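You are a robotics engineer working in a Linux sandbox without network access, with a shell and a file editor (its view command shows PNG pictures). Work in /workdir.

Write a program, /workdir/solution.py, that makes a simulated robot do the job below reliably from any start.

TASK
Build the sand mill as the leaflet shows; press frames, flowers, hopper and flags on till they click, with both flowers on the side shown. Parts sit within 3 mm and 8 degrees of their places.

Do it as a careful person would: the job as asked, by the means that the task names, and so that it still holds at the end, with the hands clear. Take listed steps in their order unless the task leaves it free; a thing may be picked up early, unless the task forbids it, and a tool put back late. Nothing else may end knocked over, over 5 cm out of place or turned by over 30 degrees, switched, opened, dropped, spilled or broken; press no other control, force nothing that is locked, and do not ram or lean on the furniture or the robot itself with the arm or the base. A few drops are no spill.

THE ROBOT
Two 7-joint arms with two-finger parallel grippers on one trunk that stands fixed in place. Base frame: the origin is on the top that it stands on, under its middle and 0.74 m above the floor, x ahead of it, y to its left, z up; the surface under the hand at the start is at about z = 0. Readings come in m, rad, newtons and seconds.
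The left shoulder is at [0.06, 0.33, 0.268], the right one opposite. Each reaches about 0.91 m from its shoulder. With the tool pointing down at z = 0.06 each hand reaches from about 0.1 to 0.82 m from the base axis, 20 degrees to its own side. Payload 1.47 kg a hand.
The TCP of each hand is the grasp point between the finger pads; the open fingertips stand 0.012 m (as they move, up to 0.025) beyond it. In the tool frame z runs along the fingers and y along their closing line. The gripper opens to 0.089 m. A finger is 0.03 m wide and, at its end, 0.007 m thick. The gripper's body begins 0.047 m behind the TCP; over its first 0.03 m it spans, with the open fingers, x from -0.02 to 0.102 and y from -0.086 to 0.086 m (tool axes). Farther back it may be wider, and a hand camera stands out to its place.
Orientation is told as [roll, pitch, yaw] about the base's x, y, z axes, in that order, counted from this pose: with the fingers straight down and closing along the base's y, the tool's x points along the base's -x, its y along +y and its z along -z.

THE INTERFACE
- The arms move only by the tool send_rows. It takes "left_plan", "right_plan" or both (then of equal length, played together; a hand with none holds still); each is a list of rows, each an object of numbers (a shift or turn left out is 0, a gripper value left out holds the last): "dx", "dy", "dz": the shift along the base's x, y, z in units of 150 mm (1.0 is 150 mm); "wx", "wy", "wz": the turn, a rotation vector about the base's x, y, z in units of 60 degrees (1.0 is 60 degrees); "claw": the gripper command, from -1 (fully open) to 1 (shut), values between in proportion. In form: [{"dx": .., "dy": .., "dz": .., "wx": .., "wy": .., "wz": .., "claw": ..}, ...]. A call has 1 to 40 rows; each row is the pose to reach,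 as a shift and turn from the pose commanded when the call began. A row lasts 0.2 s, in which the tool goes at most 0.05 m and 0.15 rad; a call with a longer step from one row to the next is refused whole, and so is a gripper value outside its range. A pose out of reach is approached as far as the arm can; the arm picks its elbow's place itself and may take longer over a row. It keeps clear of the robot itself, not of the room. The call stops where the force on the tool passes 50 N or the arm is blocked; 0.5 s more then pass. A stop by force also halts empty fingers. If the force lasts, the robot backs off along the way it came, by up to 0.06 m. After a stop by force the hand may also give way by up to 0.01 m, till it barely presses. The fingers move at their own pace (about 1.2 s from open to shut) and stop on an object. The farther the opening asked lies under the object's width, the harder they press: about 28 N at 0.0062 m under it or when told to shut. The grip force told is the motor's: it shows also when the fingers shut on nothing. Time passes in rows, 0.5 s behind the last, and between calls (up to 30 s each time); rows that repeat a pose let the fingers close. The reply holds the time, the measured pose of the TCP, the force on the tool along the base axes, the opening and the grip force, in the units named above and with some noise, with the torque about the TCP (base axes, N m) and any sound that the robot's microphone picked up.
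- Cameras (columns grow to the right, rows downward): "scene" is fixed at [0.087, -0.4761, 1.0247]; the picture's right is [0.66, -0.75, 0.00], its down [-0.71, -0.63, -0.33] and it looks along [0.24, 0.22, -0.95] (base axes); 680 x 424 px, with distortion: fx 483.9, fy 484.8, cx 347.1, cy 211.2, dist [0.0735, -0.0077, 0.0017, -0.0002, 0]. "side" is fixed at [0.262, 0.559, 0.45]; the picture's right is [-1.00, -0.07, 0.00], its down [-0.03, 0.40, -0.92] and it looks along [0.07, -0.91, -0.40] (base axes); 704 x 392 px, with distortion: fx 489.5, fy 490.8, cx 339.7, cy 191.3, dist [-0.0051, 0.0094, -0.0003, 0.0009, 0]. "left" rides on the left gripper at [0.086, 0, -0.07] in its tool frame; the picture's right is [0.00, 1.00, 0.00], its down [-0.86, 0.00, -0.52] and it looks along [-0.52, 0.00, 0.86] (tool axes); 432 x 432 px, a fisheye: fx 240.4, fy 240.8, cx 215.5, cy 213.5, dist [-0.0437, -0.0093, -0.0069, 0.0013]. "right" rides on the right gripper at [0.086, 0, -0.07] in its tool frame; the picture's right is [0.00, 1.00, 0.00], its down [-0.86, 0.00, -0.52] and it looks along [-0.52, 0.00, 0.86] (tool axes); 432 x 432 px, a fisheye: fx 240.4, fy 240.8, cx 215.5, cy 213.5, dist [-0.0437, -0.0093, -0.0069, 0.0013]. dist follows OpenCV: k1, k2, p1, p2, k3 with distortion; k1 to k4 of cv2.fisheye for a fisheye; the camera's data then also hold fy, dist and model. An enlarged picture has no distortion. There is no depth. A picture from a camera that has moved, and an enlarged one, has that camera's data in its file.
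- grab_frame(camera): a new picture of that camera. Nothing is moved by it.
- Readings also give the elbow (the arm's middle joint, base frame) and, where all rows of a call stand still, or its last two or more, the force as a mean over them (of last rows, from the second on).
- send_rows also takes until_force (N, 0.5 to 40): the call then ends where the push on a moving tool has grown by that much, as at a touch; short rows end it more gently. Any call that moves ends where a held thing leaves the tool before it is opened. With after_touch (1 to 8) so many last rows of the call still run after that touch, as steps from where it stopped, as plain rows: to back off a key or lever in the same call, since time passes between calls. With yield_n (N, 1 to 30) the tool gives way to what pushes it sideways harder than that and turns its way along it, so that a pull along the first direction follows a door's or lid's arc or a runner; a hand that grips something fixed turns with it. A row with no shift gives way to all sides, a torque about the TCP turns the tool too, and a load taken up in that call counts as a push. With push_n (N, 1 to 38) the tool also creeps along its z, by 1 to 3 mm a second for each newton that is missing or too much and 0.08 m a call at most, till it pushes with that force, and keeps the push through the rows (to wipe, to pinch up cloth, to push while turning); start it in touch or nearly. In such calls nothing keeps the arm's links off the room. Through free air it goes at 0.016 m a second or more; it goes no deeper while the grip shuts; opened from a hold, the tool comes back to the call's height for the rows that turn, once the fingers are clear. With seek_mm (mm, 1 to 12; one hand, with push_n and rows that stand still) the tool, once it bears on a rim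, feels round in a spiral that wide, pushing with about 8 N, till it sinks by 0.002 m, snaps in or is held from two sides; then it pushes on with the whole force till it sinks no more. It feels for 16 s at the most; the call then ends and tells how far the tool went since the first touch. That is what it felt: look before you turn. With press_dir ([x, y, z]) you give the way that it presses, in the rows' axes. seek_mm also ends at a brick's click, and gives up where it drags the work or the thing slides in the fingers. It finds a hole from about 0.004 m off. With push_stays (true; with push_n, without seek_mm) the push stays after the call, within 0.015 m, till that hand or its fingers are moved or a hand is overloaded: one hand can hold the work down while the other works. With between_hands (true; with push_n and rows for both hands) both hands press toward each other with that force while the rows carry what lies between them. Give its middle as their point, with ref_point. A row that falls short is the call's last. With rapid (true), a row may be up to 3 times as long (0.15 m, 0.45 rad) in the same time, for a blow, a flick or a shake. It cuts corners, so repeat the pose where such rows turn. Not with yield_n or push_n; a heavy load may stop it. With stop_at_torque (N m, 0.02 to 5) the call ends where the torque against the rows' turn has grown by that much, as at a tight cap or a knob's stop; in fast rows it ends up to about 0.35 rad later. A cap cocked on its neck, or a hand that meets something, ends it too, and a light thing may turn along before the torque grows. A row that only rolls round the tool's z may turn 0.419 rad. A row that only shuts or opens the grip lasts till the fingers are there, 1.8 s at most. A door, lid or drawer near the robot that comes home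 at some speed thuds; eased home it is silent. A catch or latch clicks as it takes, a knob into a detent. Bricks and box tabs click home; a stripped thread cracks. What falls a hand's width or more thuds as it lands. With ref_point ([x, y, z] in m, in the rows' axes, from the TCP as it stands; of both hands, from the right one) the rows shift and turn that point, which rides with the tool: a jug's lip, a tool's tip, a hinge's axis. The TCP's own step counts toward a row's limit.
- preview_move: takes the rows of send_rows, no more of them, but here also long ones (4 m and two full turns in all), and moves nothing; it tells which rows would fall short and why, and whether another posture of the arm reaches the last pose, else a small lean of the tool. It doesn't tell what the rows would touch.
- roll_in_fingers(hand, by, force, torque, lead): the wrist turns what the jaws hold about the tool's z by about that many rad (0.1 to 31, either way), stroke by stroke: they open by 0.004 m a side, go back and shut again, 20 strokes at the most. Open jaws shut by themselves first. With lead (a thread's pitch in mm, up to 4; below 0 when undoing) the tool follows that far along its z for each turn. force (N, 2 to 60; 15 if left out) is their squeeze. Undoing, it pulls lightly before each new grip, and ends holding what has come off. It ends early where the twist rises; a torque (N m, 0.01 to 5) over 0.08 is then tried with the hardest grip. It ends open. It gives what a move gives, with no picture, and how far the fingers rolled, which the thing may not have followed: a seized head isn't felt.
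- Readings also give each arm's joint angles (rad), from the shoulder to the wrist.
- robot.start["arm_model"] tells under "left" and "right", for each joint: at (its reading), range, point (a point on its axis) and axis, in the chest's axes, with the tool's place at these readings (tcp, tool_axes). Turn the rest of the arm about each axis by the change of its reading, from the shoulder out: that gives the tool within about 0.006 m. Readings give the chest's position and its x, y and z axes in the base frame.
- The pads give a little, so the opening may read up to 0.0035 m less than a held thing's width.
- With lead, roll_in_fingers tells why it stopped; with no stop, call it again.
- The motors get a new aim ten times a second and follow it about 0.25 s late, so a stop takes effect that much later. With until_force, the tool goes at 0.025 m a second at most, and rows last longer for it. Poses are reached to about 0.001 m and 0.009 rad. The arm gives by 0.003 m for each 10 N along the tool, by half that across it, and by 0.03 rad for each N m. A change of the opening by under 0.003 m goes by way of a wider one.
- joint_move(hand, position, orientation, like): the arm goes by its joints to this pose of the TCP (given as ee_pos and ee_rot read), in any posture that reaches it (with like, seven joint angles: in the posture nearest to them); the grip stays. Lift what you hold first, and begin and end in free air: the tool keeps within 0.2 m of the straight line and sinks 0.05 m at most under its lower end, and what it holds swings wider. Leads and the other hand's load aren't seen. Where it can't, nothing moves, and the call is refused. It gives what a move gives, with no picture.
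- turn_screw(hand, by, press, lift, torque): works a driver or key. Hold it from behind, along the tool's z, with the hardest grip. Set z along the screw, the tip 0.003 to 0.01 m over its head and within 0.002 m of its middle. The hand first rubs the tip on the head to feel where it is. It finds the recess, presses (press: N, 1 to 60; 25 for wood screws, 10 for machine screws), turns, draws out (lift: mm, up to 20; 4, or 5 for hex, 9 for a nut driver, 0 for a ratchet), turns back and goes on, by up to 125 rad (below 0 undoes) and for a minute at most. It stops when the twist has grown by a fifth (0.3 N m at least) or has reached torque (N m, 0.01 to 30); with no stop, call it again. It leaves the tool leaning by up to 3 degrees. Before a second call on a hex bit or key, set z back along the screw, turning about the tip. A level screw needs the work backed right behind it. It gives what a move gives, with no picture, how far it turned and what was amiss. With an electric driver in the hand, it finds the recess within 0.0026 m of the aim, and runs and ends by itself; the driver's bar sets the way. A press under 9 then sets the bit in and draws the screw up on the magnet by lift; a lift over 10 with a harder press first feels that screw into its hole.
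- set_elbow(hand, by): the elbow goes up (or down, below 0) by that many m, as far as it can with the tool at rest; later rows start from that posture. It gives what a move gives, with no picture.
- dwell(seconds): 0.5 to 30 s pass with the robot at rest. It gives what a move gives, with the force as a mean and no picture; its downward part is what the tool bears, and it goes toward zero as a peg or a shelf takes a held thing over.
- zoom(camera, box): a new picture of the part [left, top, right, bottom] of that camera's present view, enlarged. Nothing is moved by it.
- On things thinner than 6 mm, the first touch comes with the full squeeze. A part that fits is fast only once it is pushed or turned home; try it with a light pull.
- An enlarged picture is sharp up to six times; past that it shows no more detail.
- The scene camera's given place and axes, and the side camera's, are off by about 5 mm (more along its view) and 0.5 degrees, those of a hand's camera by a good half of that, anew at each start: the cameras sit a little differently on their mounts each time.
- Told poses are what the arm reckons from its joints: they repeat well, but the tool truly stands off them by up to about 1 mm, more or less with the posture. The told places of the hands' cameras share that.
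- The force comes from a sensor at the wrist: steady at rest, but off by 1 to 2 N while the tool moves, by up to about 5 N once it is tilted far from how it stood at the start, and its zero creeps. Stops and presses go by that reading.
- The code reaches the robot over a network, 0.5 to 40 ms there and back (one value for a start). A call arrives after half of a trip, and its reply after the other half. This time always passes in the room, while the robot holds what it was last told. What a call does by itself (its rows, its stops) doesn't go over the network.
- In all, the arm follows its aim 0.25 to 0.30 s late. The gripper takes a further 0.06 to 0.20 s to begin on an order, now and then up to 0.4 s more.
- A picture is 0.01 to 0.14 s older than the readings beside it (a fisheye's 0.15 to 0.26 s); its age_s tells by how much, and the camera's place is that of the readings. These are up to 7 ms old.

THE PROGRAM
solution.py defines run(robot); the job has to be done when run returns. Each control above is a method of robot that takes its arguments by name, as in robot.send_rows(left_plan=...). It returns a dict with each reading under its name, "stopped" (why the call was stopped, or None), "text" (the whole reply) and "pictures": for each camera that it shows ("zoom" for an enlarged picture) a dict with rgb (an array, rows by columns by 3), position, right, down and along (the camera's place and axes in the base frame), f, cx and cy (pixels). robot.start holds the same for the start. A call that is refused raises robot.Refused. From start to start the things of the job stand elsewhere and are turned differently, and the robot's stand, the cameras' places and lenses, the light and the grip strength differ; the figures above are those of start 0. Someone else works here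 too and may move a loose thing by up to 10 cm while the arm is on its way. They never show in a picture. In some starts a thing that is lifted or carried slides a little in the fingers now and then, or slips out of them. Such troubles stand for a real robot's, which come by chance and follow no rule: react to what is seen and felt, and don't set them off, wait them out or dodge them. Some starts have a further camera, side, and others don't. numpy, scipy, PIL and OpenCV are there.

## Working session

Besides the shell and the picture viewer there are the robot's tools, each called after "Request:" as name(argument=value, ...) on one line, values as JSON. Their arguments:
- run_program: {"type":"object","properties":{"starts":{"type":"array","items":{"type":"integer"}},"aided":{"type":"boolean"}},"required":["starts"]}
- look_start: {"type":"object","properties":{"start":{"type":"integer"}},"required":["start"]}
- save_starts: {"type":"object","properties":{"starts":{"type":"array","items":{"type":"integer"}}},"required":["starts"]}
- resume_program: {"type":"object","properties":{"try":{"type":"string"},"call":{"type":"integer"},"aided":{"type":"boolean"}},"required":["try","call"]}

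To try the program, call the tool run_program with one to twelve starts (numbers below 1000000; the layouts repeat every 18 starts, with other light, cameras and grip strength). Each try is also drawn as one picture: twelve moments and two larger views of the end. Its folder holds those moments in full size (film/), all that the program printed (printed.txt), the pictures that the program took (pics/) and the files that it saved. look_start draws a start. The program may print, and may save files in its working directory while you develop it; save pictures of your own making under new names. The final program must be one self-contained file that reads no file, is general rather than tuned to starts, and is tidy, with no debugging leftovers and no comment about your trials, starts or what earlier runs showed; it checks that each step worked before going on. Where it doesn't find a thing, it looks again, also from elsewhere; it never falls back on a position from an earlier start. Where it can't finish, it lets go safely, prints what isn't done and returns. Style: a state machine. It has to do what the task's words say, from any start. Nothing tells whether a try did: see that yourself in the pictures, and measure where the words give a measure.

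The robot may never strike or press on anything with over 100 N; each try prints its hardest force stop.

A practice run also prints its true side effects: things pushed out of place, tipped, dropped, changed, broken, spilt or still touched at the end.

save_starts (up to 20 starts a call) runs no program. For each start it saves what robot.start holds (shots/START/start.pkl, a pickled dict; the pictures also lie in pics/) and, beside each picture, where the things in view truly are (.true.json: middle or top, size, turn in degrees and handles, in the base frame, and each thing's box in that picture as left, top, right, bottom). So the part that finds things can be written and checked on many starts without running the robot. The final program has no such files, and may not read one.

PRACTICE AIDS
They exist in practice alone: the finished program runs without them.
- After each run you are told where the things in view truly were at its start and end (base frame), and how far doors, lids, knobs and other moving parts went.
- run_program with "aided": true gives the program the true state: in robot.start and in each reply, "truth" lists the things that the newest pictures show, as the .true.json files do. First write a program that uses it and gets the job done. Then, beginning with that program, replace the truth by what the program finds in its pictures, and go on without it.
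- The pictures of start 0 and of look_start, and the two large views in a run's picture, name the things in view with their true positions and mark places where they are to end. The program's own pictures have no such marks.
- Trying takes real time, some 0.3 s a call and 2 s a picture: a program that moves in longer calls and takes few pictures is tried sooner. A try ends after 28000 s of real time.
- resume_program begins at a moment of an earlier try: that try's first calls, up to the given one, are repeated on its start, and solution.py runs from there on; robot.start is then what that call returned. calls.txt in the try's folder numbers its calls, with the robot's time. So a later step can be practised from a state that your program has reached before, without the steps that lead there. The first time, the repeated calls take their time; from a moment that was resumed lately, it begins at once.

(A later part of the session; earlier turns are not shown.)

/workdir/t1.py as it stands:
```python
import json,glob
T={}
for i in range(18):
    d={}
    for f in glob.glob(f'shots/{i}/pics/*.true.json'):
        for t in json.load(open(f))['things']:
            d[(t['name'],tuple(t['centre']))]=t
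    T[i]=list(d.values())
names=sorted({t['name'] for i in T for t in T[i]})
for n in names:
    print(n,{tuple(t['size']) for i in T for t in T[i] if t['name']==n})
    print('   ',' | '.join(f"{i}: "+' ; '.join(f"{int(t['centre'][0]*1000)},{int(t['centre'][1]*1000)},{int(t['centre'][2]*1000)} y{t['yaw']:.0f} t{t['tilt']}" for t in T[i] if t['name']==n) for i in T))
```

Request:
run_program(starts=[144,145,146,149,150,151,152,154,158,159,160,161])

```text
start 144: the program ran to its end; ended at 1109 s after 718 calls; force stops 0; side effects: none; picture: runs/053_start144/film.png
truly, at the start (base frame, m): green mill base middle [0.351, -0.245, 0.014], turned -89.0 degrees; white mill floor middle [0.265, -0.455, 0.008], turned -90.0 degrees; purple mill roof middle [0.382, -0.444, 0.008], turned 57.0 degrees; yellow mill wheel middle [0.153, -0.165, 0.031], turned 173.0 degrees; orange mill wheel middle [0.269, 0.059, 0.023], turned 180.0 degrees; red toy spade middle [0.39, -0.562, 0.053], turned -90.0 degrees; blue toy rake middle [0.39, -0.628, 0.048], turned -90.0 degrees; white sieve middle [0.208, -0.321, 0.014], turned -178.0 degrees; tall blue frame middle [0.395, 0.04, 0.055], turned -90.0 degrees; short teal frame middle [0.395, -0.01, 0.046], turned -90.0 degrees; tall blue frame middle [0.395, -0.06, 0.055], turned -90.0 degrees; short teal frame middle [0.395, -0.11, 0.046], turned -90.0 degrees; pink flower middle [0.327, -0.595, 0.03], turned -84.0 degrees; yellow flag middle [0.21, -0.372, 0.005], turned 18.0 degrees; pink flower middle [0.27, -0.612, 0.03], turned -90.0 degrees; yellow flag middle [0.307, -0.336, 0.007], turned -8.0 degrees
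truly, at the end (base frame, m): green mill base middle [0.352, -0.244, 0.014], turned -88.0 degrees; white mill floor middle [0.351, -0.244, 0.104], turned 92.0 degrees; purple mill roof middle [0.351, -0.244, 0.178], turned 91.0 degrees; yellow mill wheel middle [0.352, -0.249, 0.056], turned -178.0 degrees; orange mill wheel middle [0.351, -0.249, 0.139], turned -178.0 degrees; red toy spade middle [0.39, -0.181, 0.053], turned -89.0 degrees; blue toy rake middle [0.393, -0.304, 0.048], turned 91.0 degrees; white sieve middle [0.351, -0.244, 0.226], turned 128.0 degrees; tall blue frame middle [0.351, -0.214, 0.055], turned -89.0 degrees; short teal frame middle [0.352, -0.274, 0.138], turned -88.0 degrees; tall blue frame middle [0.352, -0.274, 0.055], turned -89.0 degrees; short teal frame middle [0.35, -0.214, 0.138], turned -88.0 degrees; pink flower middle [0.353, -0.289, 0.056], turned -178.0 degrees; yellow flag middle [0.36, -0.201, 0.214], turned -89.0 degrees; pink flower middle [0.352, -0.29, 0.139], turned 2.0 degrees; yellow flag middle [0.363, -0.285, 0.214], turned -88.0 degrees

start 145: the program ran to its end; ended at 1181 s after 775 calls; force stops 0; side effects: none; picture: runs/053_start145/film.png
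truly, at the start (base frame, m): green mill base middle [0.303, -0.041, 0.014], turned 179.0 degrees; white mill floor middle [0.267, -0.201, 0.008], turned -83.0 degrees; purple mill roof middle [0.367, -0.206, 0.008], turned -84.0 degrees; yellow mill wheel middle [0.189, 0.115, 0.031], turned 164.0 degrees; orange mill wheel middle [0.26, 0.306, 0.023], turned -160.0 degrees; red toy spade middle [0.39, -0.312, 0.053], turned -90.0 degrees; blue toy rake middle [0.39, -0.378, 0.048], turned -90.0 degrees; white sieve middle [0.431, 0.052, 0.014], turned -86.0 degrees; tall blue frame middle [0.395, 0.29, 0.055], turned -90.0 degrees; short teal frame middle [0.395, 0.24, 0.046], turned -90.0 degrees; tall blue frame middle [0.395, 0.19, 0.055], turned -90.0 degrees; short teal frame middle [0.395, 0.14, 0.046], turned -90.0 degrees; pink flower middle [0.341, -0.34, 0.03], turned -70.0 degrees; yellow flag middle [0.214, -0.2, 0.01], turned -35.0 degrees; pink flower middle [0.273, -0.369, 0.03], turned -101.0 degrees; yellow flag middle [0.179, -0.065, 0.004], turned -32.0 degrees
truly, at the end (base frame, m): green mill base middle [0.318, -0.04, 0.014], turned -90.0 degrees; white mill floor middle [0.318, -0.041, 0.104], turned -89.0 degrees; purple mill roof middle [0.318, -0.04, 0.178], turned -89.0 degrees; yellow mill wheel middle [0.319, -0.047, 0.056], turned -179.0 degrees; orange mill wheel middle [0.318, -0.047, 0.139], turned -180.0 degrees; red toy spade middle [0.359, 0.022, 0.053], turned -93.0 degrees; blue toy rake middle [0.358, -0.102, 0.048], turned 91.0 degrees; white sieve middle [0.318, -0.04, 0.226], turned -78.0 degrees; tall blue frame middle [0.318, -0.01, 0.055], turned -90.0 degrees; short teal frame middle [0.318, -0.011, 0.138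], turned -89.0 degrees; tall blue frame middle [0.318, -0.07, 0.055], turned -89.0 degrees; short teal frame middle [0.318, -0.071, 0.138], turned -89.0 degrees; pink flower middle [0.319, -0.087, 0.139], turned 173.0 degrees; yellow flag middle [0.327, 0.002, 0.214], turned -89.0 degrees; pink flower middle [0.319, -0.087, 0.056], turned -179.0 degrees; yellow flag middle [0.329, -0.082, 0.214], turned -89.0 degrees

start 146: the program ran to its end; ended at 1473 s after 971 calls; force stops 0; side effects: none; picture: runs/053_start146/film.png
truly, at the start (base frame, m): green mill base middle [0.257, 0.012, 0.014], turned 3.0 degrees; white mill floor middle [0.108, -0.07, 0.008], turned -113.0 degrees; purple mill roof middle [0.308, -0.175, 0.008], turned -117.0 degrees; yellow mill wheel middle [0.215, 0.161, 0.031], turned 160.0 degrees; orange mill wheel middle [0.195, 0.294, 0.023], turned 180.0 degrees; red toy spade middle [0.34, -0.312, 0.053], turned -90.0 degrees; blue toy rake middle [0.34, -0.378, 0.048], turned -90.0 degrees; white sieve middle [0.401, -0.039, 0.014], turned -159.0 degrees; tall blue frame middle [0.345, 0.29, 0.055], turned -90.0 degrees; short teal frame middle [0.345, 0.24, 0.046], turned -90.0 degrees; tall blue frame middle [0.345, 0.19, 0.055], turned -90.0 degrees; short teal frame middle [0.345, 0.14, 0.046], turned -90.0 degrees; pink flower middle [0.22, -0.312, 0.03], turned -90.0 degrees; yellow flag middle [0.157, -0.413, 0.004], turned -8.0 degrees; pink flower middle [0.29, -0.362, 0.03], turned -78.0 degrees; yellow flag middle [0.487, -0.331, 0.004], turned 18.0 degrees
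truly, at the end (base frame, m): green mill base middle [0.299, 0.014, 0.014], turned -90.0 degrees; white mill floor middle [0.299, 0.014, 0.104], turned -91.0 degrees; purple mill roof middle [0.299, 0.014, 0.178], turned -91.0 degrees; yellow mill wheel middle [0.299, 0.008, 0.056], turned 179.0 degrees; orange mill wheel middle [0.299, 0.008, 0.139], turned 179.0 degrees; red toy spade middle [0.339, 0.076, 0.053], turned -91.0 degrees; blue toy rake middle [0.339, -0.048, 0.048], turned 89.0 degrees; white sieve middle [0.299, 0.013, 0.226], turned -120.0 degrees; tall blue frame middle [0.299, -0.016, 0.055], turned -90.0 degrees; short teal frame middle [0.298, -0.016, 0.138], turned -91.0 degrees; tall blue frame middle [0.299, 0.044, 0.055], turned -91.0 degrees; short teal frame middle [0.299, 0.044, 0.138], turned -91.0 degrees; pink flower middle [0.299, -0.032, 0.056], turned 0.0 degrees; yellow flag middle [0.31, 0.056, 0.214], turned -91.0 degrees; pink flower middle [0.298, -0.032, 0.139], turned -1.0 degrees; yellow flag middle [0.309, -0.028, 0.214], turned -91.0 degrees

start 149: the program ran to its end; ended at 1156 s after 761 calls; force stops 0; side effects: none; picture: runs/053_start149/film.png
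truly, at the start (base frame, m): green mill base middle [0.244, -0.053, 0.014], turned -96.0 degrees; white mill floor middle [0.422, -0.047, 0.008], turned 60.0 degrees; purple mill roof middle [0.349, -0.215, 0.008], turned 68.0 degrees; yellow mill wheel middle [0.245, 0.138, 0.031], turned -176.0 degrees; orange mill wheel middle [0.207, 0.263, 0.023], turned 179.0 degrees; red toy spade middle [0.39, -0.312, 0.053], turned -90.0 degrees; blue toy rake middle [0.39, -0.378, 0.048], turned -90.0 degrees; white sieve middle [0.408, 0.075, 0.014], turned 53.0 degrees; tall blue frame middle [0.395, 0.29, 0.055], turned -90.0 degrees; short teal frame middle [0.395, 0.24, 0.046], turned -90.0 degrees; tall blue frame middle [0.395, 0.19, 0.055], turned -90.0 degrees; short teal frame middle [0.395, 0.14, 0.046], turned -90.0 degrees; pink flower middle [0.329, -0.316, 0.03], turned -91.0 degrees; yellow flag middle [0.162, -0.279, 0.015], turned -40.0 degrees; pink flower middle [0.27, -0.378, 0.03], turned -90.0 degrees; yellow flag middle [0.465, -0.133, 0.004], turned 37.0 degrees
truly, at the end (base frame, m): green mill base middle [0.298, -0.052, 0.014], turned -90.0 degrees; white mill floor middle [0.298, -0.052, 0.104], turned 90.0 degrees; purple mill roof middle [0.298, -0.052, 0.178], turned 90.0 degrees; yellow mill wheel middle [0.298, -0.058, 0.056], turned -180.0 degrees; orange mill wheel middle [0.298, -0.058, 0.139], turned -179.0 degrees; red toy spade middle [0.337, 0.011, 0.053], turned -90.0 degrees; blue toy rake middle [0.338, -0.114, 0.048], turned 90.0 degrees; white sieve middle [0.298, -0.052, 0.226], turned 39.0 degrees; tall blue frame middle [0.298, -0.022, 0.055], turned -90.0 degrees; short teal frame middle [0.298, -0.022, 0.138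], turned -89.0 degrees; tall blue frame middle [0.298, -0.082, 0.055], turned -90.0 degrees; short teal frame middle [0.298, -0.082, 0.138], turned -89.0 degrees; pink flower middle [0.298, -0.098, 0.056], turned 8.0 degrees; yellow flag middle [0.308, -0.094, 0.214], turned -90.0 degrees; pink flower middle [0.299, -0.098, 0.139], turned 1.0 degrees; yellow flag middle [0.308, -0.01, 0.214], turned -90.0 degrees
HAND_OVER: no free way for the left arm
HAND_OVER: the flag has turned in the fingers

start 150: the program ran to its end; ended at 1316 s after 830 calls; force stops 0; side effects: none; picture: runs/053_start150/film.png
truly, at the start (base frame, m): green mill base middle [0.263, -0.118, 0.014], turned -180.0 degrees; white mill floor middle [0.188, -0.308, 0.008], turned -146.0 degrees; purple mill roof middle [0.355, -0.303, 0.008], turned -91.0 degrees; yellow mill wheel middle [0.183, 0.015, 0.031], turned -143.0 degrees; orange mill wheel middle [0.214, 0.15, 0.023], turned -155.0 degrees; red toy spade middle [0.39, -0.412, 0.053], turned -90.0 degrees; blue toy rake middle [0.39, -0.478, 0.048], turned -90.0 degrees; white sieve middle [0.425, -0.094, 0.014], turned -1.0 degrees; tall blue frame middle [0.395, 0.19, 0.055], turned -90.0 degrees; short teal frame middle [0.395, 0.14, 0.046], turned -90.0 degrees; tall blue frame middle [0.395, 0.09, 0.055], turned -90.0 degrees; short teal frame middle [0.395, 0.04, 0.046], turned -90.0 degrees; pink flower middle [0.286, -0.423, 0.03], turned -91.0 degrees; yellow flag middle [0.208, -0.501, 0.004], turned 6.0 degrees; pink flower middle [0.269, -0.478, 0.03], turned -88.0 degrees; yellow flag middle [0.508, -0.533, 0.004], turned -76.0 degrees
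truly, at the end (base frame, m): green mill base middle [0.318, -0.116, 0.014], turned -90.0 degrees; white mill floor middle [0.318, -0.117, 0.104], turned 89.0 degrees; purple mill roof middle [0.319, -0.117, 0.178], turned -91.0 degrees; yellow mill wheel middle [0.318, -0.123, 0.056], turned 179.0 degrees; orange mill wheel middle [0.318, -0.123, 0.139], turned 179.0 degrees; red toy spade middle [0.359, -0.055, 0.053], turned -91.0 degrees; blue toy rake middle [0.358, -0.178, 0.048], turned 90.0 degrees; white sieve middle [0.319, -0.118, 0.226], turned -10.0 degrees; tall blue frame middle [0.318, -0.086, 0.055], turned -91.0 degrees; short teal frame middle [0.319, -0.087, 0.138], turned -91.0 degrees; tall blue frame middle [0.318, -0.146, 0.055], turned -90.0 degrees; short teal frame middle [0.318, -0.147, 0.138], turned -91.0 degrees; pink flower middle [0.318, -0.163, 0.056], turned -1.0 degrees; yellow flag middle [0.328, -0.159, 0.214], turned -90.0 degrees; pink flower middle [0.318, -0.163, 0.139], turned -1.0 degrees; yellow flag middle [0.329, -0.075, 0.214], turned -91.0 degrees
INSERT: the floor has turned in the fingers
INSERT: the flower has turned in the fingers
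PICK_UP: the hopper is not where it was expected
HAND_OVER: the fingers met something on their way to the flag
HAND_OVER: the fingers met something on their way to the flag
HAND_OVER: the left arm was stopped: stopped (left hand): the held thing left the tool; the commanded pose is now the measured one

start 151: the program ran to its end; ended at 1201 s after 752 calls; force stops 0; side effects: none; picture: runs/053_start151/film.png
truly, at the start (base frame, m): green mill base middle [0.261, -0.046, 0.014], turned 164.0 degrees; white mill floor middle [0.099, -0.198, 0.008], turned 172.0 degrees; purple mill roof middle [0.282, -0.207, 0.008], turned -88.0 degrees; yellow mill wheel middle [0.198, 0.133, 0.031], turned -153.0 degrees; orange mill wheel middle [0.247, 0.295, 0.023], turned -174.0 degrees; red toy spade middle [0.34, -0.312, 0.053], turned -90.0 degrees; blue toy rake middle [0.34, -0.378, 0.048], turned -90.0 degrees; white sieve middle [0.475, 0.337, 0.014], turned -63.0 degrees; tall blue frame middle [0.345, 0.29, 0.055], turned -90.0 degrees; short teal frame middle [0.345, 0.24, 0.046], turned -90.0 degrees; tall blue frame middle [0.345, 0.19, 0.055], turned -90.0 degrees; short teal frame middle [0.345, 0.14, 0.046], turned -90.0 degrees; pink flower middle [0.241, -0.318, 0.03], turned -96.0 degrees; yellow flag middle [0.355, -0.193, 0.012], turned -39.0 degrees; pink flower middle [0.234, -0.378, 0.03], turned -88.0 degrees; yellow flag middle [0.407, -0.433, 0.004], turned -137.0 degrees
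truly, at the end (base frame, m): green mill base middle [0.298, -0.044, 0.014], turned -90.0 degrees; white mill floor middle [0.299, -0.044, 0.104], turned 90.0 degrees; purple mill roof middle [0.298, -0.044, 0.178], turned -90.0 degrees; yellow mill wheel middle [0.299, -0.051, 0.056], turned -180.0 degrees; orange mill wheel middle [0.299, -0.05, 0.139], turned 180.0 degrees; red toy spade middle [0.339, 0.018, 0.053], turned -92.0 degrees; blue toy rake middle [0.338, -0.106, 0.048], turned 92.0 degrees; white sieve middle [0.298, -0.043, 0.226], turned -116.0 degrees; tall blue frame middle [0.298, -0.074, 0.055], turned -90.0 degrees; short teal frame middle [0.298, -0.074, 0.138], turned -90.0 degrees; tall blue frame middle [0.298, -0.014, 0.055], turned -90.0 degrees; short teal frame middle [0.299, -0.014, 0.138], turned -90.0 degrees; pink flower middle [0.299, -0.091, 0.056], turned 0.0 degrees; yellow flag middle [0.308, -0.086, 0.214], turned -90.0 degrees; pink flower middle [0.299, -0.091, 0.139], turned 0.0 degrees; yellow flag middle [0.309, -0.002, 0.214], turned -90.0 degrees
INSERT: the right arm was stopped: stopped (right hand): the arm was blocked; the commanded pose is now the measured one
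HAND_OVER: the right arm was stopped: stopped (right hand): the arm was blocked (forearm on something outside); the commanded pose is now the measured one

start 152: the program ran to its end; ended at 1239 s after 800 calls; force stops 0; side effects: none; picture: runs/053_start152/film.png
truly, at the start (base frame, m): green mill base middle [0.36, -0.092, 0.014], turned -142.0 degrees; white mill floor middle [0.297, -0.266, 0.008], turned -93.0 degrees; purple mill roof middle [0.149, -0.026, 0.008], turned 5.0 degrees; yellow mill wheel middle [0.282, 0.066, 0.031], turned -176.0 degrees; orange mill wheel middle [0.251, 0.261, 0.023], turned 157.0 degrees; red toy spade middle [0.39, -0.362, 0.053], turned -90.0 degrees; blue toy rake middle [0.39, -0.428, 0.048], turned -90.0 degrees; white sieve middle [0.503, 0.184, 0.014], turned -96.0 degrees; tall blue frame middle [0.395, 0.24, 0.055], turned -90.0 degrees; short teal frame middle [0.395, 0.19, 0.046], turned -90.0 degrees; tall blue frame middle [0.395, 0.14, 0.055], turned -90.0 degrees; short teal frame middle [0.395, 0.09, 0.046], turned -90.0 degrees; pink flower middle [0.285, -0.368, 0.03], turned -85.0 degrees; yellow flag middle [0.159, -0.237, 0.004], turned -164.0 degrees; pink flower middle [0.27, -0.428, 0.03], turned -90.0 degrees; yellow flag middle [0.232, -0.383, 0.016], turned -37.0 degrees
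truly, at the end (base frame, m): green mill base middle [0.314, -0.092, 0.014], turned -88.0 degrees; white mill floor middle [0.314, -0.092, 0.104], turned -88.0 degrees; purple mill roof middle [0.314, -0.093, 0.178], turned -87.0 degrees; yellow mill wheel middle [0.315, -0.099, 0.056], turned -178.0 degrees; orange mill wheel middle [0.314, -0.099, 0.139], turned -178.0 degrees; red toy spade middle [0.352, -0.028, 0.053], turned -91.0 degrees; blue toy rake middle [0.356, -0.153, 0.048], turned 93.0 degrees; white sieve middle [0.313, -0.093, 0.226], turned -64.0 degrees; tall blue frame middle [0.313, -0.062, 0.055], turned -88.0 degrees; short teal frame middle [0.313, -0.062, 0.138], turned -88.0 degrees; tall blue frame middle [0.315, -0.122, 0.055], turned -88.0 degrees; short teal frame middle [0.315, -0.122, 0.138], turned -88.0 degrees; pink flower middle [0.316, -0.139, 0.056], turned 2.0 degrees; yellow flag middle [0.322, -0.05, 0.214], turned -87.0 degrees; pink flower middle [0.316, -0.139, 0.139], turned 179.0 degrees; yellow flag middle [0.326, -0.134, 0.214], turned -87.0 degrees
INSERT: the right arm was stopped: stopped (right hand): the held thing left the tool; the commanded pose is now the measured one

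start 154: the program ran to its end; ended at 1343 s after 852 calls; force stops 0; side effects: none; picture: runs/053_start154/film.png
truly, at the start (base frame, m): green mill base middle [0.168, 0.018, 0.014], turned -3.0 degrees; white mill floor middle [0.095, -0.129, 0.008], turned 95.0 degrees; purple mill roof middle [0.316, -0.105, 0.008], turned 117.0 degrees; yellow mill wheel middle [0.197, 0.138, 0.031], turned 179.0 degrees; orange mill wheel middle [0.175, 0.32, 0.023], turned 175.0 degrees; red toy spade middle [0.29, -0.312, 0.053], turned -90.0 degrees; blue toy rake middle [0.29, -0.378, 0.048], turned -90.0 degrees; white sieve middle [0.306, 0.006, 0.014], turned -138.0 degrees; tall blue frame middle [0.295, 0.29, 0.055], turned -90.0 degrees; short teal frame middle [0.295, 0.24, 0.046], turned -90.0 degrees; tall blue frame middle [0.295, 0.19, 0.055], turned -90.0 degrees; short teal frame middle [0.295, 0.14, 0.046], turned -90.0 degrees; pink flower middle [0.195, -0.319, 0.03], turned -92.0 degrees; yellow flag middle [0.355, -0.452, 0.004], turned -85.0 degrees; pink flower middle [0.17, -0.378, 0.03], turned -90.0 degrees; yellow flag middle [0.09, -0.201, 0.013], turned -135.0 degrees
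truly, at the end (base frame, m): green mill base middle [0.317, -0.002, 0.014], turned -90.0 degrees; white mill floor middle [0.317, -0.003, 0.104], turned 90.0 degrees; purple mill roof middle [0.317, -0.003, 0.178], turned 91.0 degrees; yellow mill wheel middle [0.317, -0.009, 0.056], turned -180.0 degrees; orange mill wheel middle [0.317, -0.009, 0.139], turned -179.0 degrees; red toy spade middle [0.357, 0.06, 0.053], turned -90.0 degrees; blue toy rake middle [0.357, -0.065, 0.048], turned 89.0 degrees; white sieve middle [0.317, -0.003, 0.226], turned 108.0 degrees; tall blue frame middle [0.317, -0.032, 0.055], turned -90.0 degrees; short teal frame middle [0.317, 0.027, 0.138], turned -90.0 degrees; tall blue frame middle [0.317, 0.028, 0.055], turned -90.0 degrees; short teal frame middle [0.317, -0.033, 0.138], turned -89.0 degrees; pink flower middle [0.317, -0.049, 0.056], turned 1.0 degrees; yellow flag middle [0.326, 0.039, 0.214], turned -90.0 degrees; pink flower middle [0.318, -0.049, 0.139], turned -179.0 degrees; yellow flag middle [0.327, -0.045, 0.214], turned -90.0 degrees

start 158: the program ran to its end; ended at 1267 s after 785 calls; force stops 0; side effects: none; picture: runs/053_start158/film.png
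truly, at the start (base frame, m): green mill base middle [0.225, -0.044, 0.014], turned -56.0 degrees; white mill floor middle [-0.002, -0.116, 0.008], turned 21.0 degrees; purple mill roof middle [0.487, -0.303, 0.008], turned 70.0 degrees; yellow mill wheel middle [0.155, 0.144, 0.031], turned -152.0 degrees; orange mill wheel middle [0.244, 0.307, 0.023], turned 171.0 degrees; red toy spade middle [0.34, -0.312, 0.053], turned -90.0 degrees; blue toy rake middle [0.34, -0.378, 0.048], turned -90.0 degrees; white sieve middle [0.42, 0.03, 0.014], turned 63.0 degrees; tall blue frame middle [0.345, 0.29, 0.055], turned -90.0 degrees; short teal frame middle [0.345, 0.24, 0.046], turned -90.0 degrees; tall blue frame middle [0.345, 0.19, 0.055], turned -90.0 degrees; short teal frame middle [0.345, 0.14, 0.046], turned -90.0 degrees; pink flower middle [0.27, -0.317, 0.03], turned -81.0 degrees; yellow flag middle [0.515, -0.321, 0.01], turned -105.0 degrees; pink flower middle [0.22, -0.378, 0.03], turned -90.0 degrees; yellow flag middle [0.415, -0.208, 0.017], turned -157.0 degrees
truly, at the end (base frame, m): green mill base middle [0.318, -0.041, 0.014], turned -90.0 degrees; white mill floor middle [0.318, -0.041, 0.104], turned 91.0 degrees; purple mill roof middle [0.317, -0.041, 0.178], turned -90.0 degrees; yellow mill wheel middle [0.318, -0.047, 0.056], turned -180.0 degrees; orange mill wheel middle [0.317, -0.048, 0.139], turned -179.0 degrees; red toy spade middle [0.358, 0.02, 0.053], turned -91.0 degrees; blue toy rake middle [0.357, -0.103, 0.048], turned 90.0 degrees; white sieve middle [0.317, -0.041, 0.226], turned -36.0 degrees; tall blue frame middle [0.317, -0.071, 0.055], turned -89.0 degrees; short teal frame middle [0.318, -0.071, 0.138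], turned -89.0 degrees; tall blue frame middle [0.318, -0.011, 0.055], turned -91.0 degrees; short teal frame middle [0.317, -0.011, 0.138], turned -90.0 degrees; pink flower middle [0.318, -0.088, 0.056], turned -180.0 degrees; yellow flag middle [0.328, 0.001, 0.214], turned -90.0 degrees; pink flower middle [0.318, -0.088, 0.139], turned -179.0 degrees; yellow flag middle [0.327, -0.083, 0.214], turned -91.0 degrees
INSPECT: the rake sits 3.3 mm and 1 degrees off

start 159: the program ran to its end; ended at 1021 s after 600 calls; force stops 0; side effects: none; picture: runs/053_start159/film.png
truly, at the start (base frame, m): green mill base middle [0.263, -0.097, 0.014], turned -18.0 degrees; white mill floor middle [0.301, -0.25, 0.008], turned -78.0 degrees; purple mill roof middle [0.518, -0.417, 0.008], turned -98.0 degrees; yellow mill wheel middle [0.217, 0.052, 0.031], turned 174.0 degrees; orange mill wheel middle [0.146, 0.174, 0.023], turned -165.0 degrees; red toy spade middle [0.39, -0.362, 0.053], turned -90.0 degrees; blue toy rake middle [0.39, -0.428, 0.048], turned -90.0 degrees; white sieve middle [0.454, -0.129, 0.014], turned 63.0 degrees; tall blue frame middle [0.395, 0.24, 0.055], turned -90.0 degrees; short teal frame middle [0.395, 0.19, 0.046], turned -90.0 degrees; tall blue frame middle [0.395, 0.14, 0.055], turned -90.0 degrees; short teal frame middle [0.395, 0.09, 0.046], turned -90.0 degrees; pink flower middle [0.283, -0.369, 0.03], turned -88.0 degrees; yellow flag middle [0.284, -0.241, 0.017], turned -30.0 degrees; pink flower middle [0.27, -0.428, 0.03], turned -90.0 degrees; yellow flag middle [0.193, -0.367, 0.004], turned -130.0 degrees
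truly, at the end (base frame, m): green mill base middle [0.318, -0.097, 0.014], turned -89.0 degrees; white mill floor middle [0.317, -0.096, 0.104], turned -89.0 degrees; purple mill roof middle [0.318, -0.097, 0.178], turned 91.0 degrees; yellow mill wheel middle [0.318, -0.103, 0.056], turned -179.0 degrees; orange mill wheel middle [0.318, -0.103, 0.139], turned -179.0 degrees; red toy spade middle [0.39, -0.362, 0.053], turned -90.0 degrees; blue toy rake middle [0.39, -0.428, 0.048], turned -90.0 degrees; white sieve middle [0.454, -0.129, 0.014], turned 63.0 degrees; tall blue frame middle [0.318, -0.067, 0.055], turned -89.0 degrees; short teal frame middle [0.318, -0.126, 0.138], turned -89.0 degrees; tall blue frame middle [0.318, -0.127, 0.055], turned -89.0 degrees; short teal frame middle [0.317, -0.066, 0.138], turned -89.0 degrees; pink flower middle [0.319, -0.144, 0.056], turned 1.0 degrees; yellow flag middle [0.16, -0.105, 0.004], turned -4.0 degrees; pink flower middle [0.319, -0.143, 0.139], turned 3.0 degrees; yellow flag middle [0.193, -0.367, 0.004], turned -130.0 degrees
PLAN: no way was found to fetch the hopper
PLAN: no way was found to fetch the hopper
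PLAN: no way was found to fetch the hopper
PLAN: no way was found to fetch the hopper
PLAN: no way was found to fetch the hopper
PLAN: no way was found to fetch the hopper
EXC                           orientation=angles.tolist(), like=np.asarray(posture).tolist())
  File "solution.py", line 2864, in _logged
    if CAP[0]<0 or _time.process_time()>CAP[1]: raise RuntimeError('CAP')
                                                ^^^^^^^^^^^^^^^^^^^^^^^^^
RuntimeError: CAP

start 160: the program ran to its end; ended at 1104 s after 729 calls; force stops 0; side effects: none; picture: runs/053_start160/film.png
truly, at the start (base frame, m): green mill base middle [0.306, -0.065, 0.014], turned -70.0 degrees; white mill floor middle [0.18, -0.265, 0.008], turned -18.0 degrees; purple mill roof middle [0.356, -0.246, 0.008], turned -83.0 degrees; yellow mill wheel middle [0.224, 0.114, 0.031], turned -172.0 degrees; orange mill wheel middle [0.213, 0.244, 0.023], turned -150.0 degrees; red toy spade middle [0.39, -0.362, 0.053], turned -90.0 degrees; blue toy rake middle [0.39, -0.428, 0.048], turned -90.0 degrees; white sieve middle [0.458, -0.042, 0.014], turned -76.0 degrees; tall blue frame middle [0.395, 0.24, 0.055], turned -90.0 degrees; short teal frame middle [0.395, 0.19, 0.046], turned -90.0 degrees; tall blue frame middle [0.395, 0.14, 0.055], turned -90.0 degrees; short teal frame middle [0.395, 0.09, 0.046], turned -90.0 degrees; pink flower middle [0.27, -0.362, 0.03], turned -90.0 degrees; yellow flag middle [0.276, -0.218, 0.015], turned 169.0 degrees; pink flower middle [0.325, -0.413, 0.03], turned -85.0 degrees; yellow flag middle [0.364, -0.305, 0.015], turned 113.0 degrees
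truly, at the end (base frame, m): green mill base middle [0.319, -0.063, 0.014], turned -90.0 degrees; white mill floor middle [0.319, -0.063, 0.104], turned -89.0 degrees; purple mill roof middle [0.319, -0.063, 0.178], turned -89.0 degrees; yellow mill wheel middle [0.319, -0.07, 0.056], turned -180.0 degrees; orange mill wheel middle [0.319, -0.07, 0.139], turned -179.0 degrees; red toy spade middle [0.358, -0.001, 0.053], turned -90.0 degrees; blue toy rake middle [0.36, -0.125, 0.048], turned 90.0 degrees; white sieve middle [0.319, -0.063, 0.226], turned -96.0 degrees; tall blue frame middle [0.319, -0.033, 0.055], turned -90.0 degrees; short teal frame middle [0.32, -0.093, 0.138], turned -88.0 degrees; tall blue frame middle [0.319, -0.093, 0.055], turned -89.0 degrees; short teal frame middle [0.318, -0.033, 0.138], turned -89.0 degrees; pink flower middle [0.32, -0.11, 0.056], turned 0.0 degrees; yellow flag middle [0.33, -0.105, 0.214], turned -89.0 degrees; pink flower middle [0.32, -0.11, 0.139], turned 1.0 degrees; yellow flag middle [0.328, -0.021, 0.214], turned -89.0 degrees
PICK_UP: seen from close by, the flag needs another grasp

start 161: the program ran to its end; ended at 1124 s after 733 calls; force stops 0; side effects: none; picture: runs/053_start161/film.png
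truly, at the start (base frame, m): green mill base middle [0.292, -0.051, 0.014], turned -88.0 degrees; white mill floor middle [0.167, -0.23, 0.008], turned -84.0 degrees; purple mill roof middle [0.319, -0.253, 0.008], turned -92.0 degrees; yellow mill wheel middle [0.155, 0.107, 0.031], turned 160.0 degrees; orange mill wheel middle [0.169, 0.23, 0.023], turned -175.0 degrees; red toy spade middle [0.34, -0.362, 0.053], turned -90.0 degrees; blue toy rake middle [0.34, -0.428, 0.048], turned -90.0 degrees; white sieve middle [0.126, -0.062, 0.014], turned -16.0 degrees; tall blue frame middle [0.345, 0.24, 0.055], turned -90.0 degrees; short teal frame middle [0.345, 0.19, 0.046], turned -90.0 degrees; tall blue frame middle [0.345, 0.14, 0.055], turned -90.0 degrees; short teal frame middle [0.345, 0.09, 0.046], turned -90.0 degrees; pink flower middle [0.22, -0.362, 0.03], turned -90.0 degrees; yellow flag middle [0.412, -0.125, 0.004], turned -164.0 degrees; pink flower middle [0.287, -0.417, 0.03], turned -64.0 degrees; yellow flag middle [0.259, -0.198, 0.004], turned -53.0 degrees
truly, at the end (base frame, m): green mill base middle [0.291, -0.051, 0.014], turned -88.0 degrees; white mill floor middle [0.29, -0.051, 0.104], turned -89.0 degrees; purple mill roof middle [0.291, -0.051, 0.178], turned -88.0 degrees; yellow mill wheel middle [0.291, -0.057, 0.056], turned -178.0 degrees; orange mill wheel middle [0.29, -0.058, 0.139], turned 2.0 degrees; red toy spade middle [0.328, 0.012, 0.053], turned -90.0 degrees; blue toy rake middle [0.333, -0.111, 0.048], turned 92.0 degrees; white sieve middle [0.292, -0.051, 0.226], turned -29.0 degrees; tall blue frame middle [0.292, -0.081, 0.055], turned -88.0 degrees; short teal frame middle [0.289, -0.021, 0.138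], turned -89.0 degrees; tall blue frame middle [0.29, -0.021, 0.055], turned -89.0 degrees; short teal frame middle [0.291, -0.081, 0.138], turned -89.0 degrees; pink flower middle [0.292, -0.097, 0.056], turned 2.0 degrees; yellow flag middle [0.302, -0.092, 0.214], turned -88.0 degrees; pink flower middle [0.291, -0.098, 0.139], turned 2.0 degrees; yellow flag middle [0.299, -0.009, 0.214], turned -89.0 degrees
```

```bash
cd /workdir; wc -l src/*.py; for d in runs/053_*; do echo $d $(grep '^==' $d/out.txt|tail -1); done; grep -n '^!!\|^==' runs/053_start159/out.txt | tail -30; cat x/ld.py; cat x/t1.py; cat x/t8.py; cat x/t5.py
```

```text
   102 src/a_geom.py
    96 src/b_mesh.py
   177 src/c_parts.py
   258 src/d_view.py
   216 src/e_arm.py
   232 src/f_hand.py
   307 src/g_find.py
   131 src/h_world.py
   207 src/i_move.py
   143 src/j_grasp.py
   353 src/k_plan.py
   251 src/l_look.py
   377 src/m_job.py
  2850 total
runs/053_start144 == 716 FINISH clicks 9
runs/053_start145 == 770 FINISH clicks 9
runs/053_start146 == 968 FINISH clicks 9
runs/053_start149 == 755 FINISH clicks 9
runs/053_start150 == 826 FINISH clicks 9
runs/053_start151 == 748 FINISH clicks 9
runs/053_start152 == 796 FINISH clicks 9
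runs/053_start154 == 848 FINISH clicks 9
runs/053_start158 == 780 FINISH clicks 9
runs/053_start159 == 598 SURVEY clicks 4
runs/053_start160 == 726 FINISH clicks 9
runs/053_start161 == 727 FINISH clicks 9
361:== 368 INSERT clicks 2
393:== 399 INSPECT clicks 3
397:== 402 PLAN clicks 3
398:== 402 PICK_UP clicks 3 flower right seat 10  (270.0 -429.5 22.0 | 0.0 -0.0 29.9) lean 39 cost 6.9
408:== 413 INSERT clicks 3
439:== 443 INSPECT clicks 4
443:== 446 PLAN clicks 4
444:!! PLAN: no way was found to fetch the hopper
445:== 446 RECOVER clicks 4
446:== 446 SURVEY clicks 4
471:== 479 PLAN clicks 4
472:!! PLAN: no way was found to fetch the hopper
473:== 479 RECOVER clicks 4
474:== 479 SURVEY clicks 4
498:== 510 PLAN clicks 4
499:!! PLAN: no way was found to fetch the hopper
500:== 510 RECOVER clicks 4
501:== 510 SURVEY clicks 4
526:== 542 PLAN clicks 4
527:!! PLAN: no way was found to fetch the hopper
528:== 542 RECOVER clicks 4
529:== 542 SURVEY clicks 4
549:== 568 PLAN clicks 4
550:!! PLAN: no way was found to fetch the hopper
551:== 568 RECOVER clicks 4
552:== 568 SURVEY clicks 4
574:== 598 PLAN clicks 4
575:!! PLAN: no way was found to fetch the hopper
576:== 598 RECOVER clicks 4
577:== 598 SURVEY clicks 4
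# load(run, call) -> Job restored from a snapshot
exec(open('/workdir/x/lib.py').read());exec(open('/workdir/x/why.py').read())
_d=open('/workdir/x/dev.py').read();exec(_d[_d.index('_KINDS={'):_d.index('HOOK=[')])
def load(run,call=None,state='PLAN'):
    d=sorted(glob.glob(f'/workdir/runs/{run}'))[-1];S=pickle.load(open(d+'/snap.pkl','rb'))
    if call is None: call=[k for k,v in S.items() if k!='static' and v['state']==state][-1]
    class Rb: start=start(int(d.split('start')[1])%18)
    J=Job(Rb);restore(J,S['static'],S[call]);J.rig.readings.update(S[call]['readings']);return J
def whypick(J,part,n=6):
    P=Planner(J.world,J.hands,part);lift=P.lift();print(part.kind.name,P3(part.pose),'lift',lift[2]);k=0
    for g in GRASPS[part.kind]:
        for t in g.twins(part):
            T=part.pose@t.tool
            if lean(T)<65*DEG and k<n:
                f=P.fits(T,t,lift);print(' ',P3(T@TOOL_DOWN),'seats',g.seats,'fits',f)
                if f:
                    k+=1
                    for h in J.hands: print('  ',h.name);explain(P.spaces[h],[backed(T),T,moved(T,lift)])
    return P
def bestpick(J,part,n=4):
    P=Planner(J.world,J.hands,part);lift=P.lift();out=[];nf=0
    for g in GRASPS[part.kind]:
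        for t in g.twins(part):
            T=part.pose@t.tool
            if lean(T)<65*DEG and P.fits(T,t,lift):
                nf+=1
                if nf<400:
                  for h in J.hands:
                    S=P.spaces[h];S.tool=h.tool_balls(t.opening);poses=[backed(T),T,moved(T,lift)]
                    for q in S.arm.postures(poses[0]):
                        if S.spare(q[None],True)[0]>-.03:
                            p=S.arm.follow(q,[X for A,B in zip(poses,poses[1:]) for X in line(A,B,.03,.2)])
                            if p is not None: out.append((S.spare(p,True).min(),h.name,P3(T@TOOL_DOWN),p[0].round(2).tolist(),{k:v for k,v in why(S,p,True).items() if v[0]<3}))
    print(part.kind.name,P3(part.pose),'fitting',nf)
    for hn in('left','right'):
        for o in sorted([o for o in out if o[1]==hn],key=lambda o:-o[0])[:n]: print('  ',*o[1:])
def replay(run,call):
    "Job at a snapshot with a fake robot that returns the stored pictures"
    J=load(run,call);d=sorted(glob.glob(f'/workdir/runs/{run}'))[-1]
    calls=[int(l.split()[0]) for l in open(d+'/calls.txt') if 'zoom' in l or 'grab' in l]
    pics=sorted((f for f in glob.glob(d+'/pics/*.png')),key=lambda f:int(f.split('/')[-1].split('_')[0]))
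    it=iter([p for c,p in zip(calls[::-1],pics[::-1]) if c>call][::-1])
    def pic(**k):
        f=next(it);p=json.load(open(f[:-3]+'json'));p['rgb']=cv2.imread(f)[...,::-1].copy();return dict(text='',pictures={'zoom':p})
    class R:
        Refused=KeyError;zoom=grab_frame=staticmethod(pic);dwell=staticmethod(lambda **k:dict(text=''))
    J.rig.robot=R;return J
def states(run,name): return [k for k,v in pickle.load(open(glob.glob(f'/workdir/runs/{run}')[-1]+'/snap.pkl','rb')).items() if k!='static' and v['state']==name]
def meas(run,n):
    B,V,O=pickle.load(open(glob.glob(f'/workdir/runs/{run}')[-1]+f'/m{n:03d}.pkl','rb'));kk=lambda L:[(_KINDS[k],T) for k,T in L];views=[]
    for d in V:
        v=View.__new__(View);vars(v).update(d);v.camera=Camera();vars(v.camera).update(d['camera']);v.smooth=cv2.GaussianBlur(np.sqrt(v.rgb.astype(np.float32)*255),(0,0),.8);views.append(v)
    return [Body(kk(p),s,f) for p,s,f in B],views,kk(O)
import time;t=time.time()
exec(open('x/ld.py').read());print('load',time.time()-t)
print({k.name:len(v) for k,v in ODD_GRASPS.items()})
def nx(J):
    t=time.time()
    try: e=next_errand(J.world,J.hands);print(' =>',e.part.kind.name,e.hand.name,'HO'*e.handed_over,'' if e.seat else 'ASIDE','tight',J.world.tight,P3(e.part.pose@e.grasp.tool@TOOL_DOWN),'w',e.grasp.width,'cost %.1f'%e.cost,'%.0fs'%(time.time()-t));return e
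    except Trouble as x: print(' =>',x,'%.0fs'%(time.time()-t))
if __name__=='__main__':
  for a in sys.argv[1:]:
    run,call=a.split(':');J=load(run,int(call));print(run,J.world.open_seats[0].kind.name,flush=True);nx(J)
exec(open('x/ld.py').read())
def best(J,part,G,n=5,most=65,cap=250):
    J.world.tight=2;P=Planner(J.world,J.hands,part);lift=P.lift();out=[];F=[t for g in G for t in g.twins(part) if lean(part.pose@t.tool)<most*DEG and P.fits(part.pose@t.tool,t,lift)]
    print(part.kind.name,P3(part.pose),'fitting',len(F),'lift',lift,'wall',J.world.low,J.world.high)
    for t in F[::max(1,len(F)//cap)]:
        T=part.pose@t.tool
        for h in J.hands:
            S=P.spaces[h];S.tool=h.tool_balls(t.opening);poses=[backed(T),T,moved(T,lift)]
            for q in S.arm.postures(poses[1]):
                g=S.spare(q[None],True)[0]
                if g>-.03:
                    ps=[S.arm.follow(q,line(T,B,.03,.2)) for B in poses[::2]]
                    out.append((g,h.name,P3(T@TOOL_DOWN),'w%.0f'%(t.width*1000),q.round(2).tolist(),[p is not None and {k:v[0] for k,v in why(S,p,True).items() if v[0]<3} for p in [q[None]]+ps]))
    for hn in('left','right'):
        for o in sorted([o for o in out if o[1]==hn],key=lambda o:-o[0])[:n]: print('  ',*o[1:])
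if __name__=='__main__':
  run,call,name=sys.argv[1:4];J=load(run,[c for c in states(run,'PLAN') if c<=int(call)][-1]);k=_KINDS[name]
  for p in J.world.loose:
    if p.kind is k: best(J,p,GRASPS[k]+ODD_GRASPS[k])
exec(open('x/ld.py').read())
seen=set()
for d in sorted(glob.glob('runs/047_start*')):
    L=open(d+'/out.txt').read().split('\n');run=d[5:]
    for i,l in enumerate(L):
        if 'out of reach, app' in l:
            nxt=[m for m in L[i+1:i+4] if m.startswith('==')]
            if not nxt or 'RECOVER' not in nxt[0]: continue
            try: J=load(run,int(nxt[0].split()[1]))
            except Exception as e: continue
            h=J.hands['right hand out' in l];r=re.search(r'\(row \d+: ([^;]*)',l);r=r and r.group(1);q=h.posture;key=(run,r,tuple((q*3).round()))
            if key in seen: continue
            seen.add(key);B=h.balls();links=np.r_[h.arm.links,np.full(len(B)-len(h.arm.links),7)]
            def g(A,C,ia,ic): G=ball_gaps(A,C);a,c=np.unravel_index(G.argmin(),G.shape);return '%d(b%d l%d/%d)'%(G.min()*1000,ia[a],links[ia[a]],ic[c])
            ia=np.flatnonzero(links>=1);O=h.other.balls();i5=np.flatnonzero(links>=5);i2=np.flatnonzero(links<=2)
            print(run,nxt[0].split()[1],h.name,(r or '')[-26:],q.round(2),'trunk',g(B[ia],TRUNK_BALLS,ia,range(99)),'other',g(B[ia],O,ia,range(999)),'self',g(B[i5],B[i2],i5,i2))
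```

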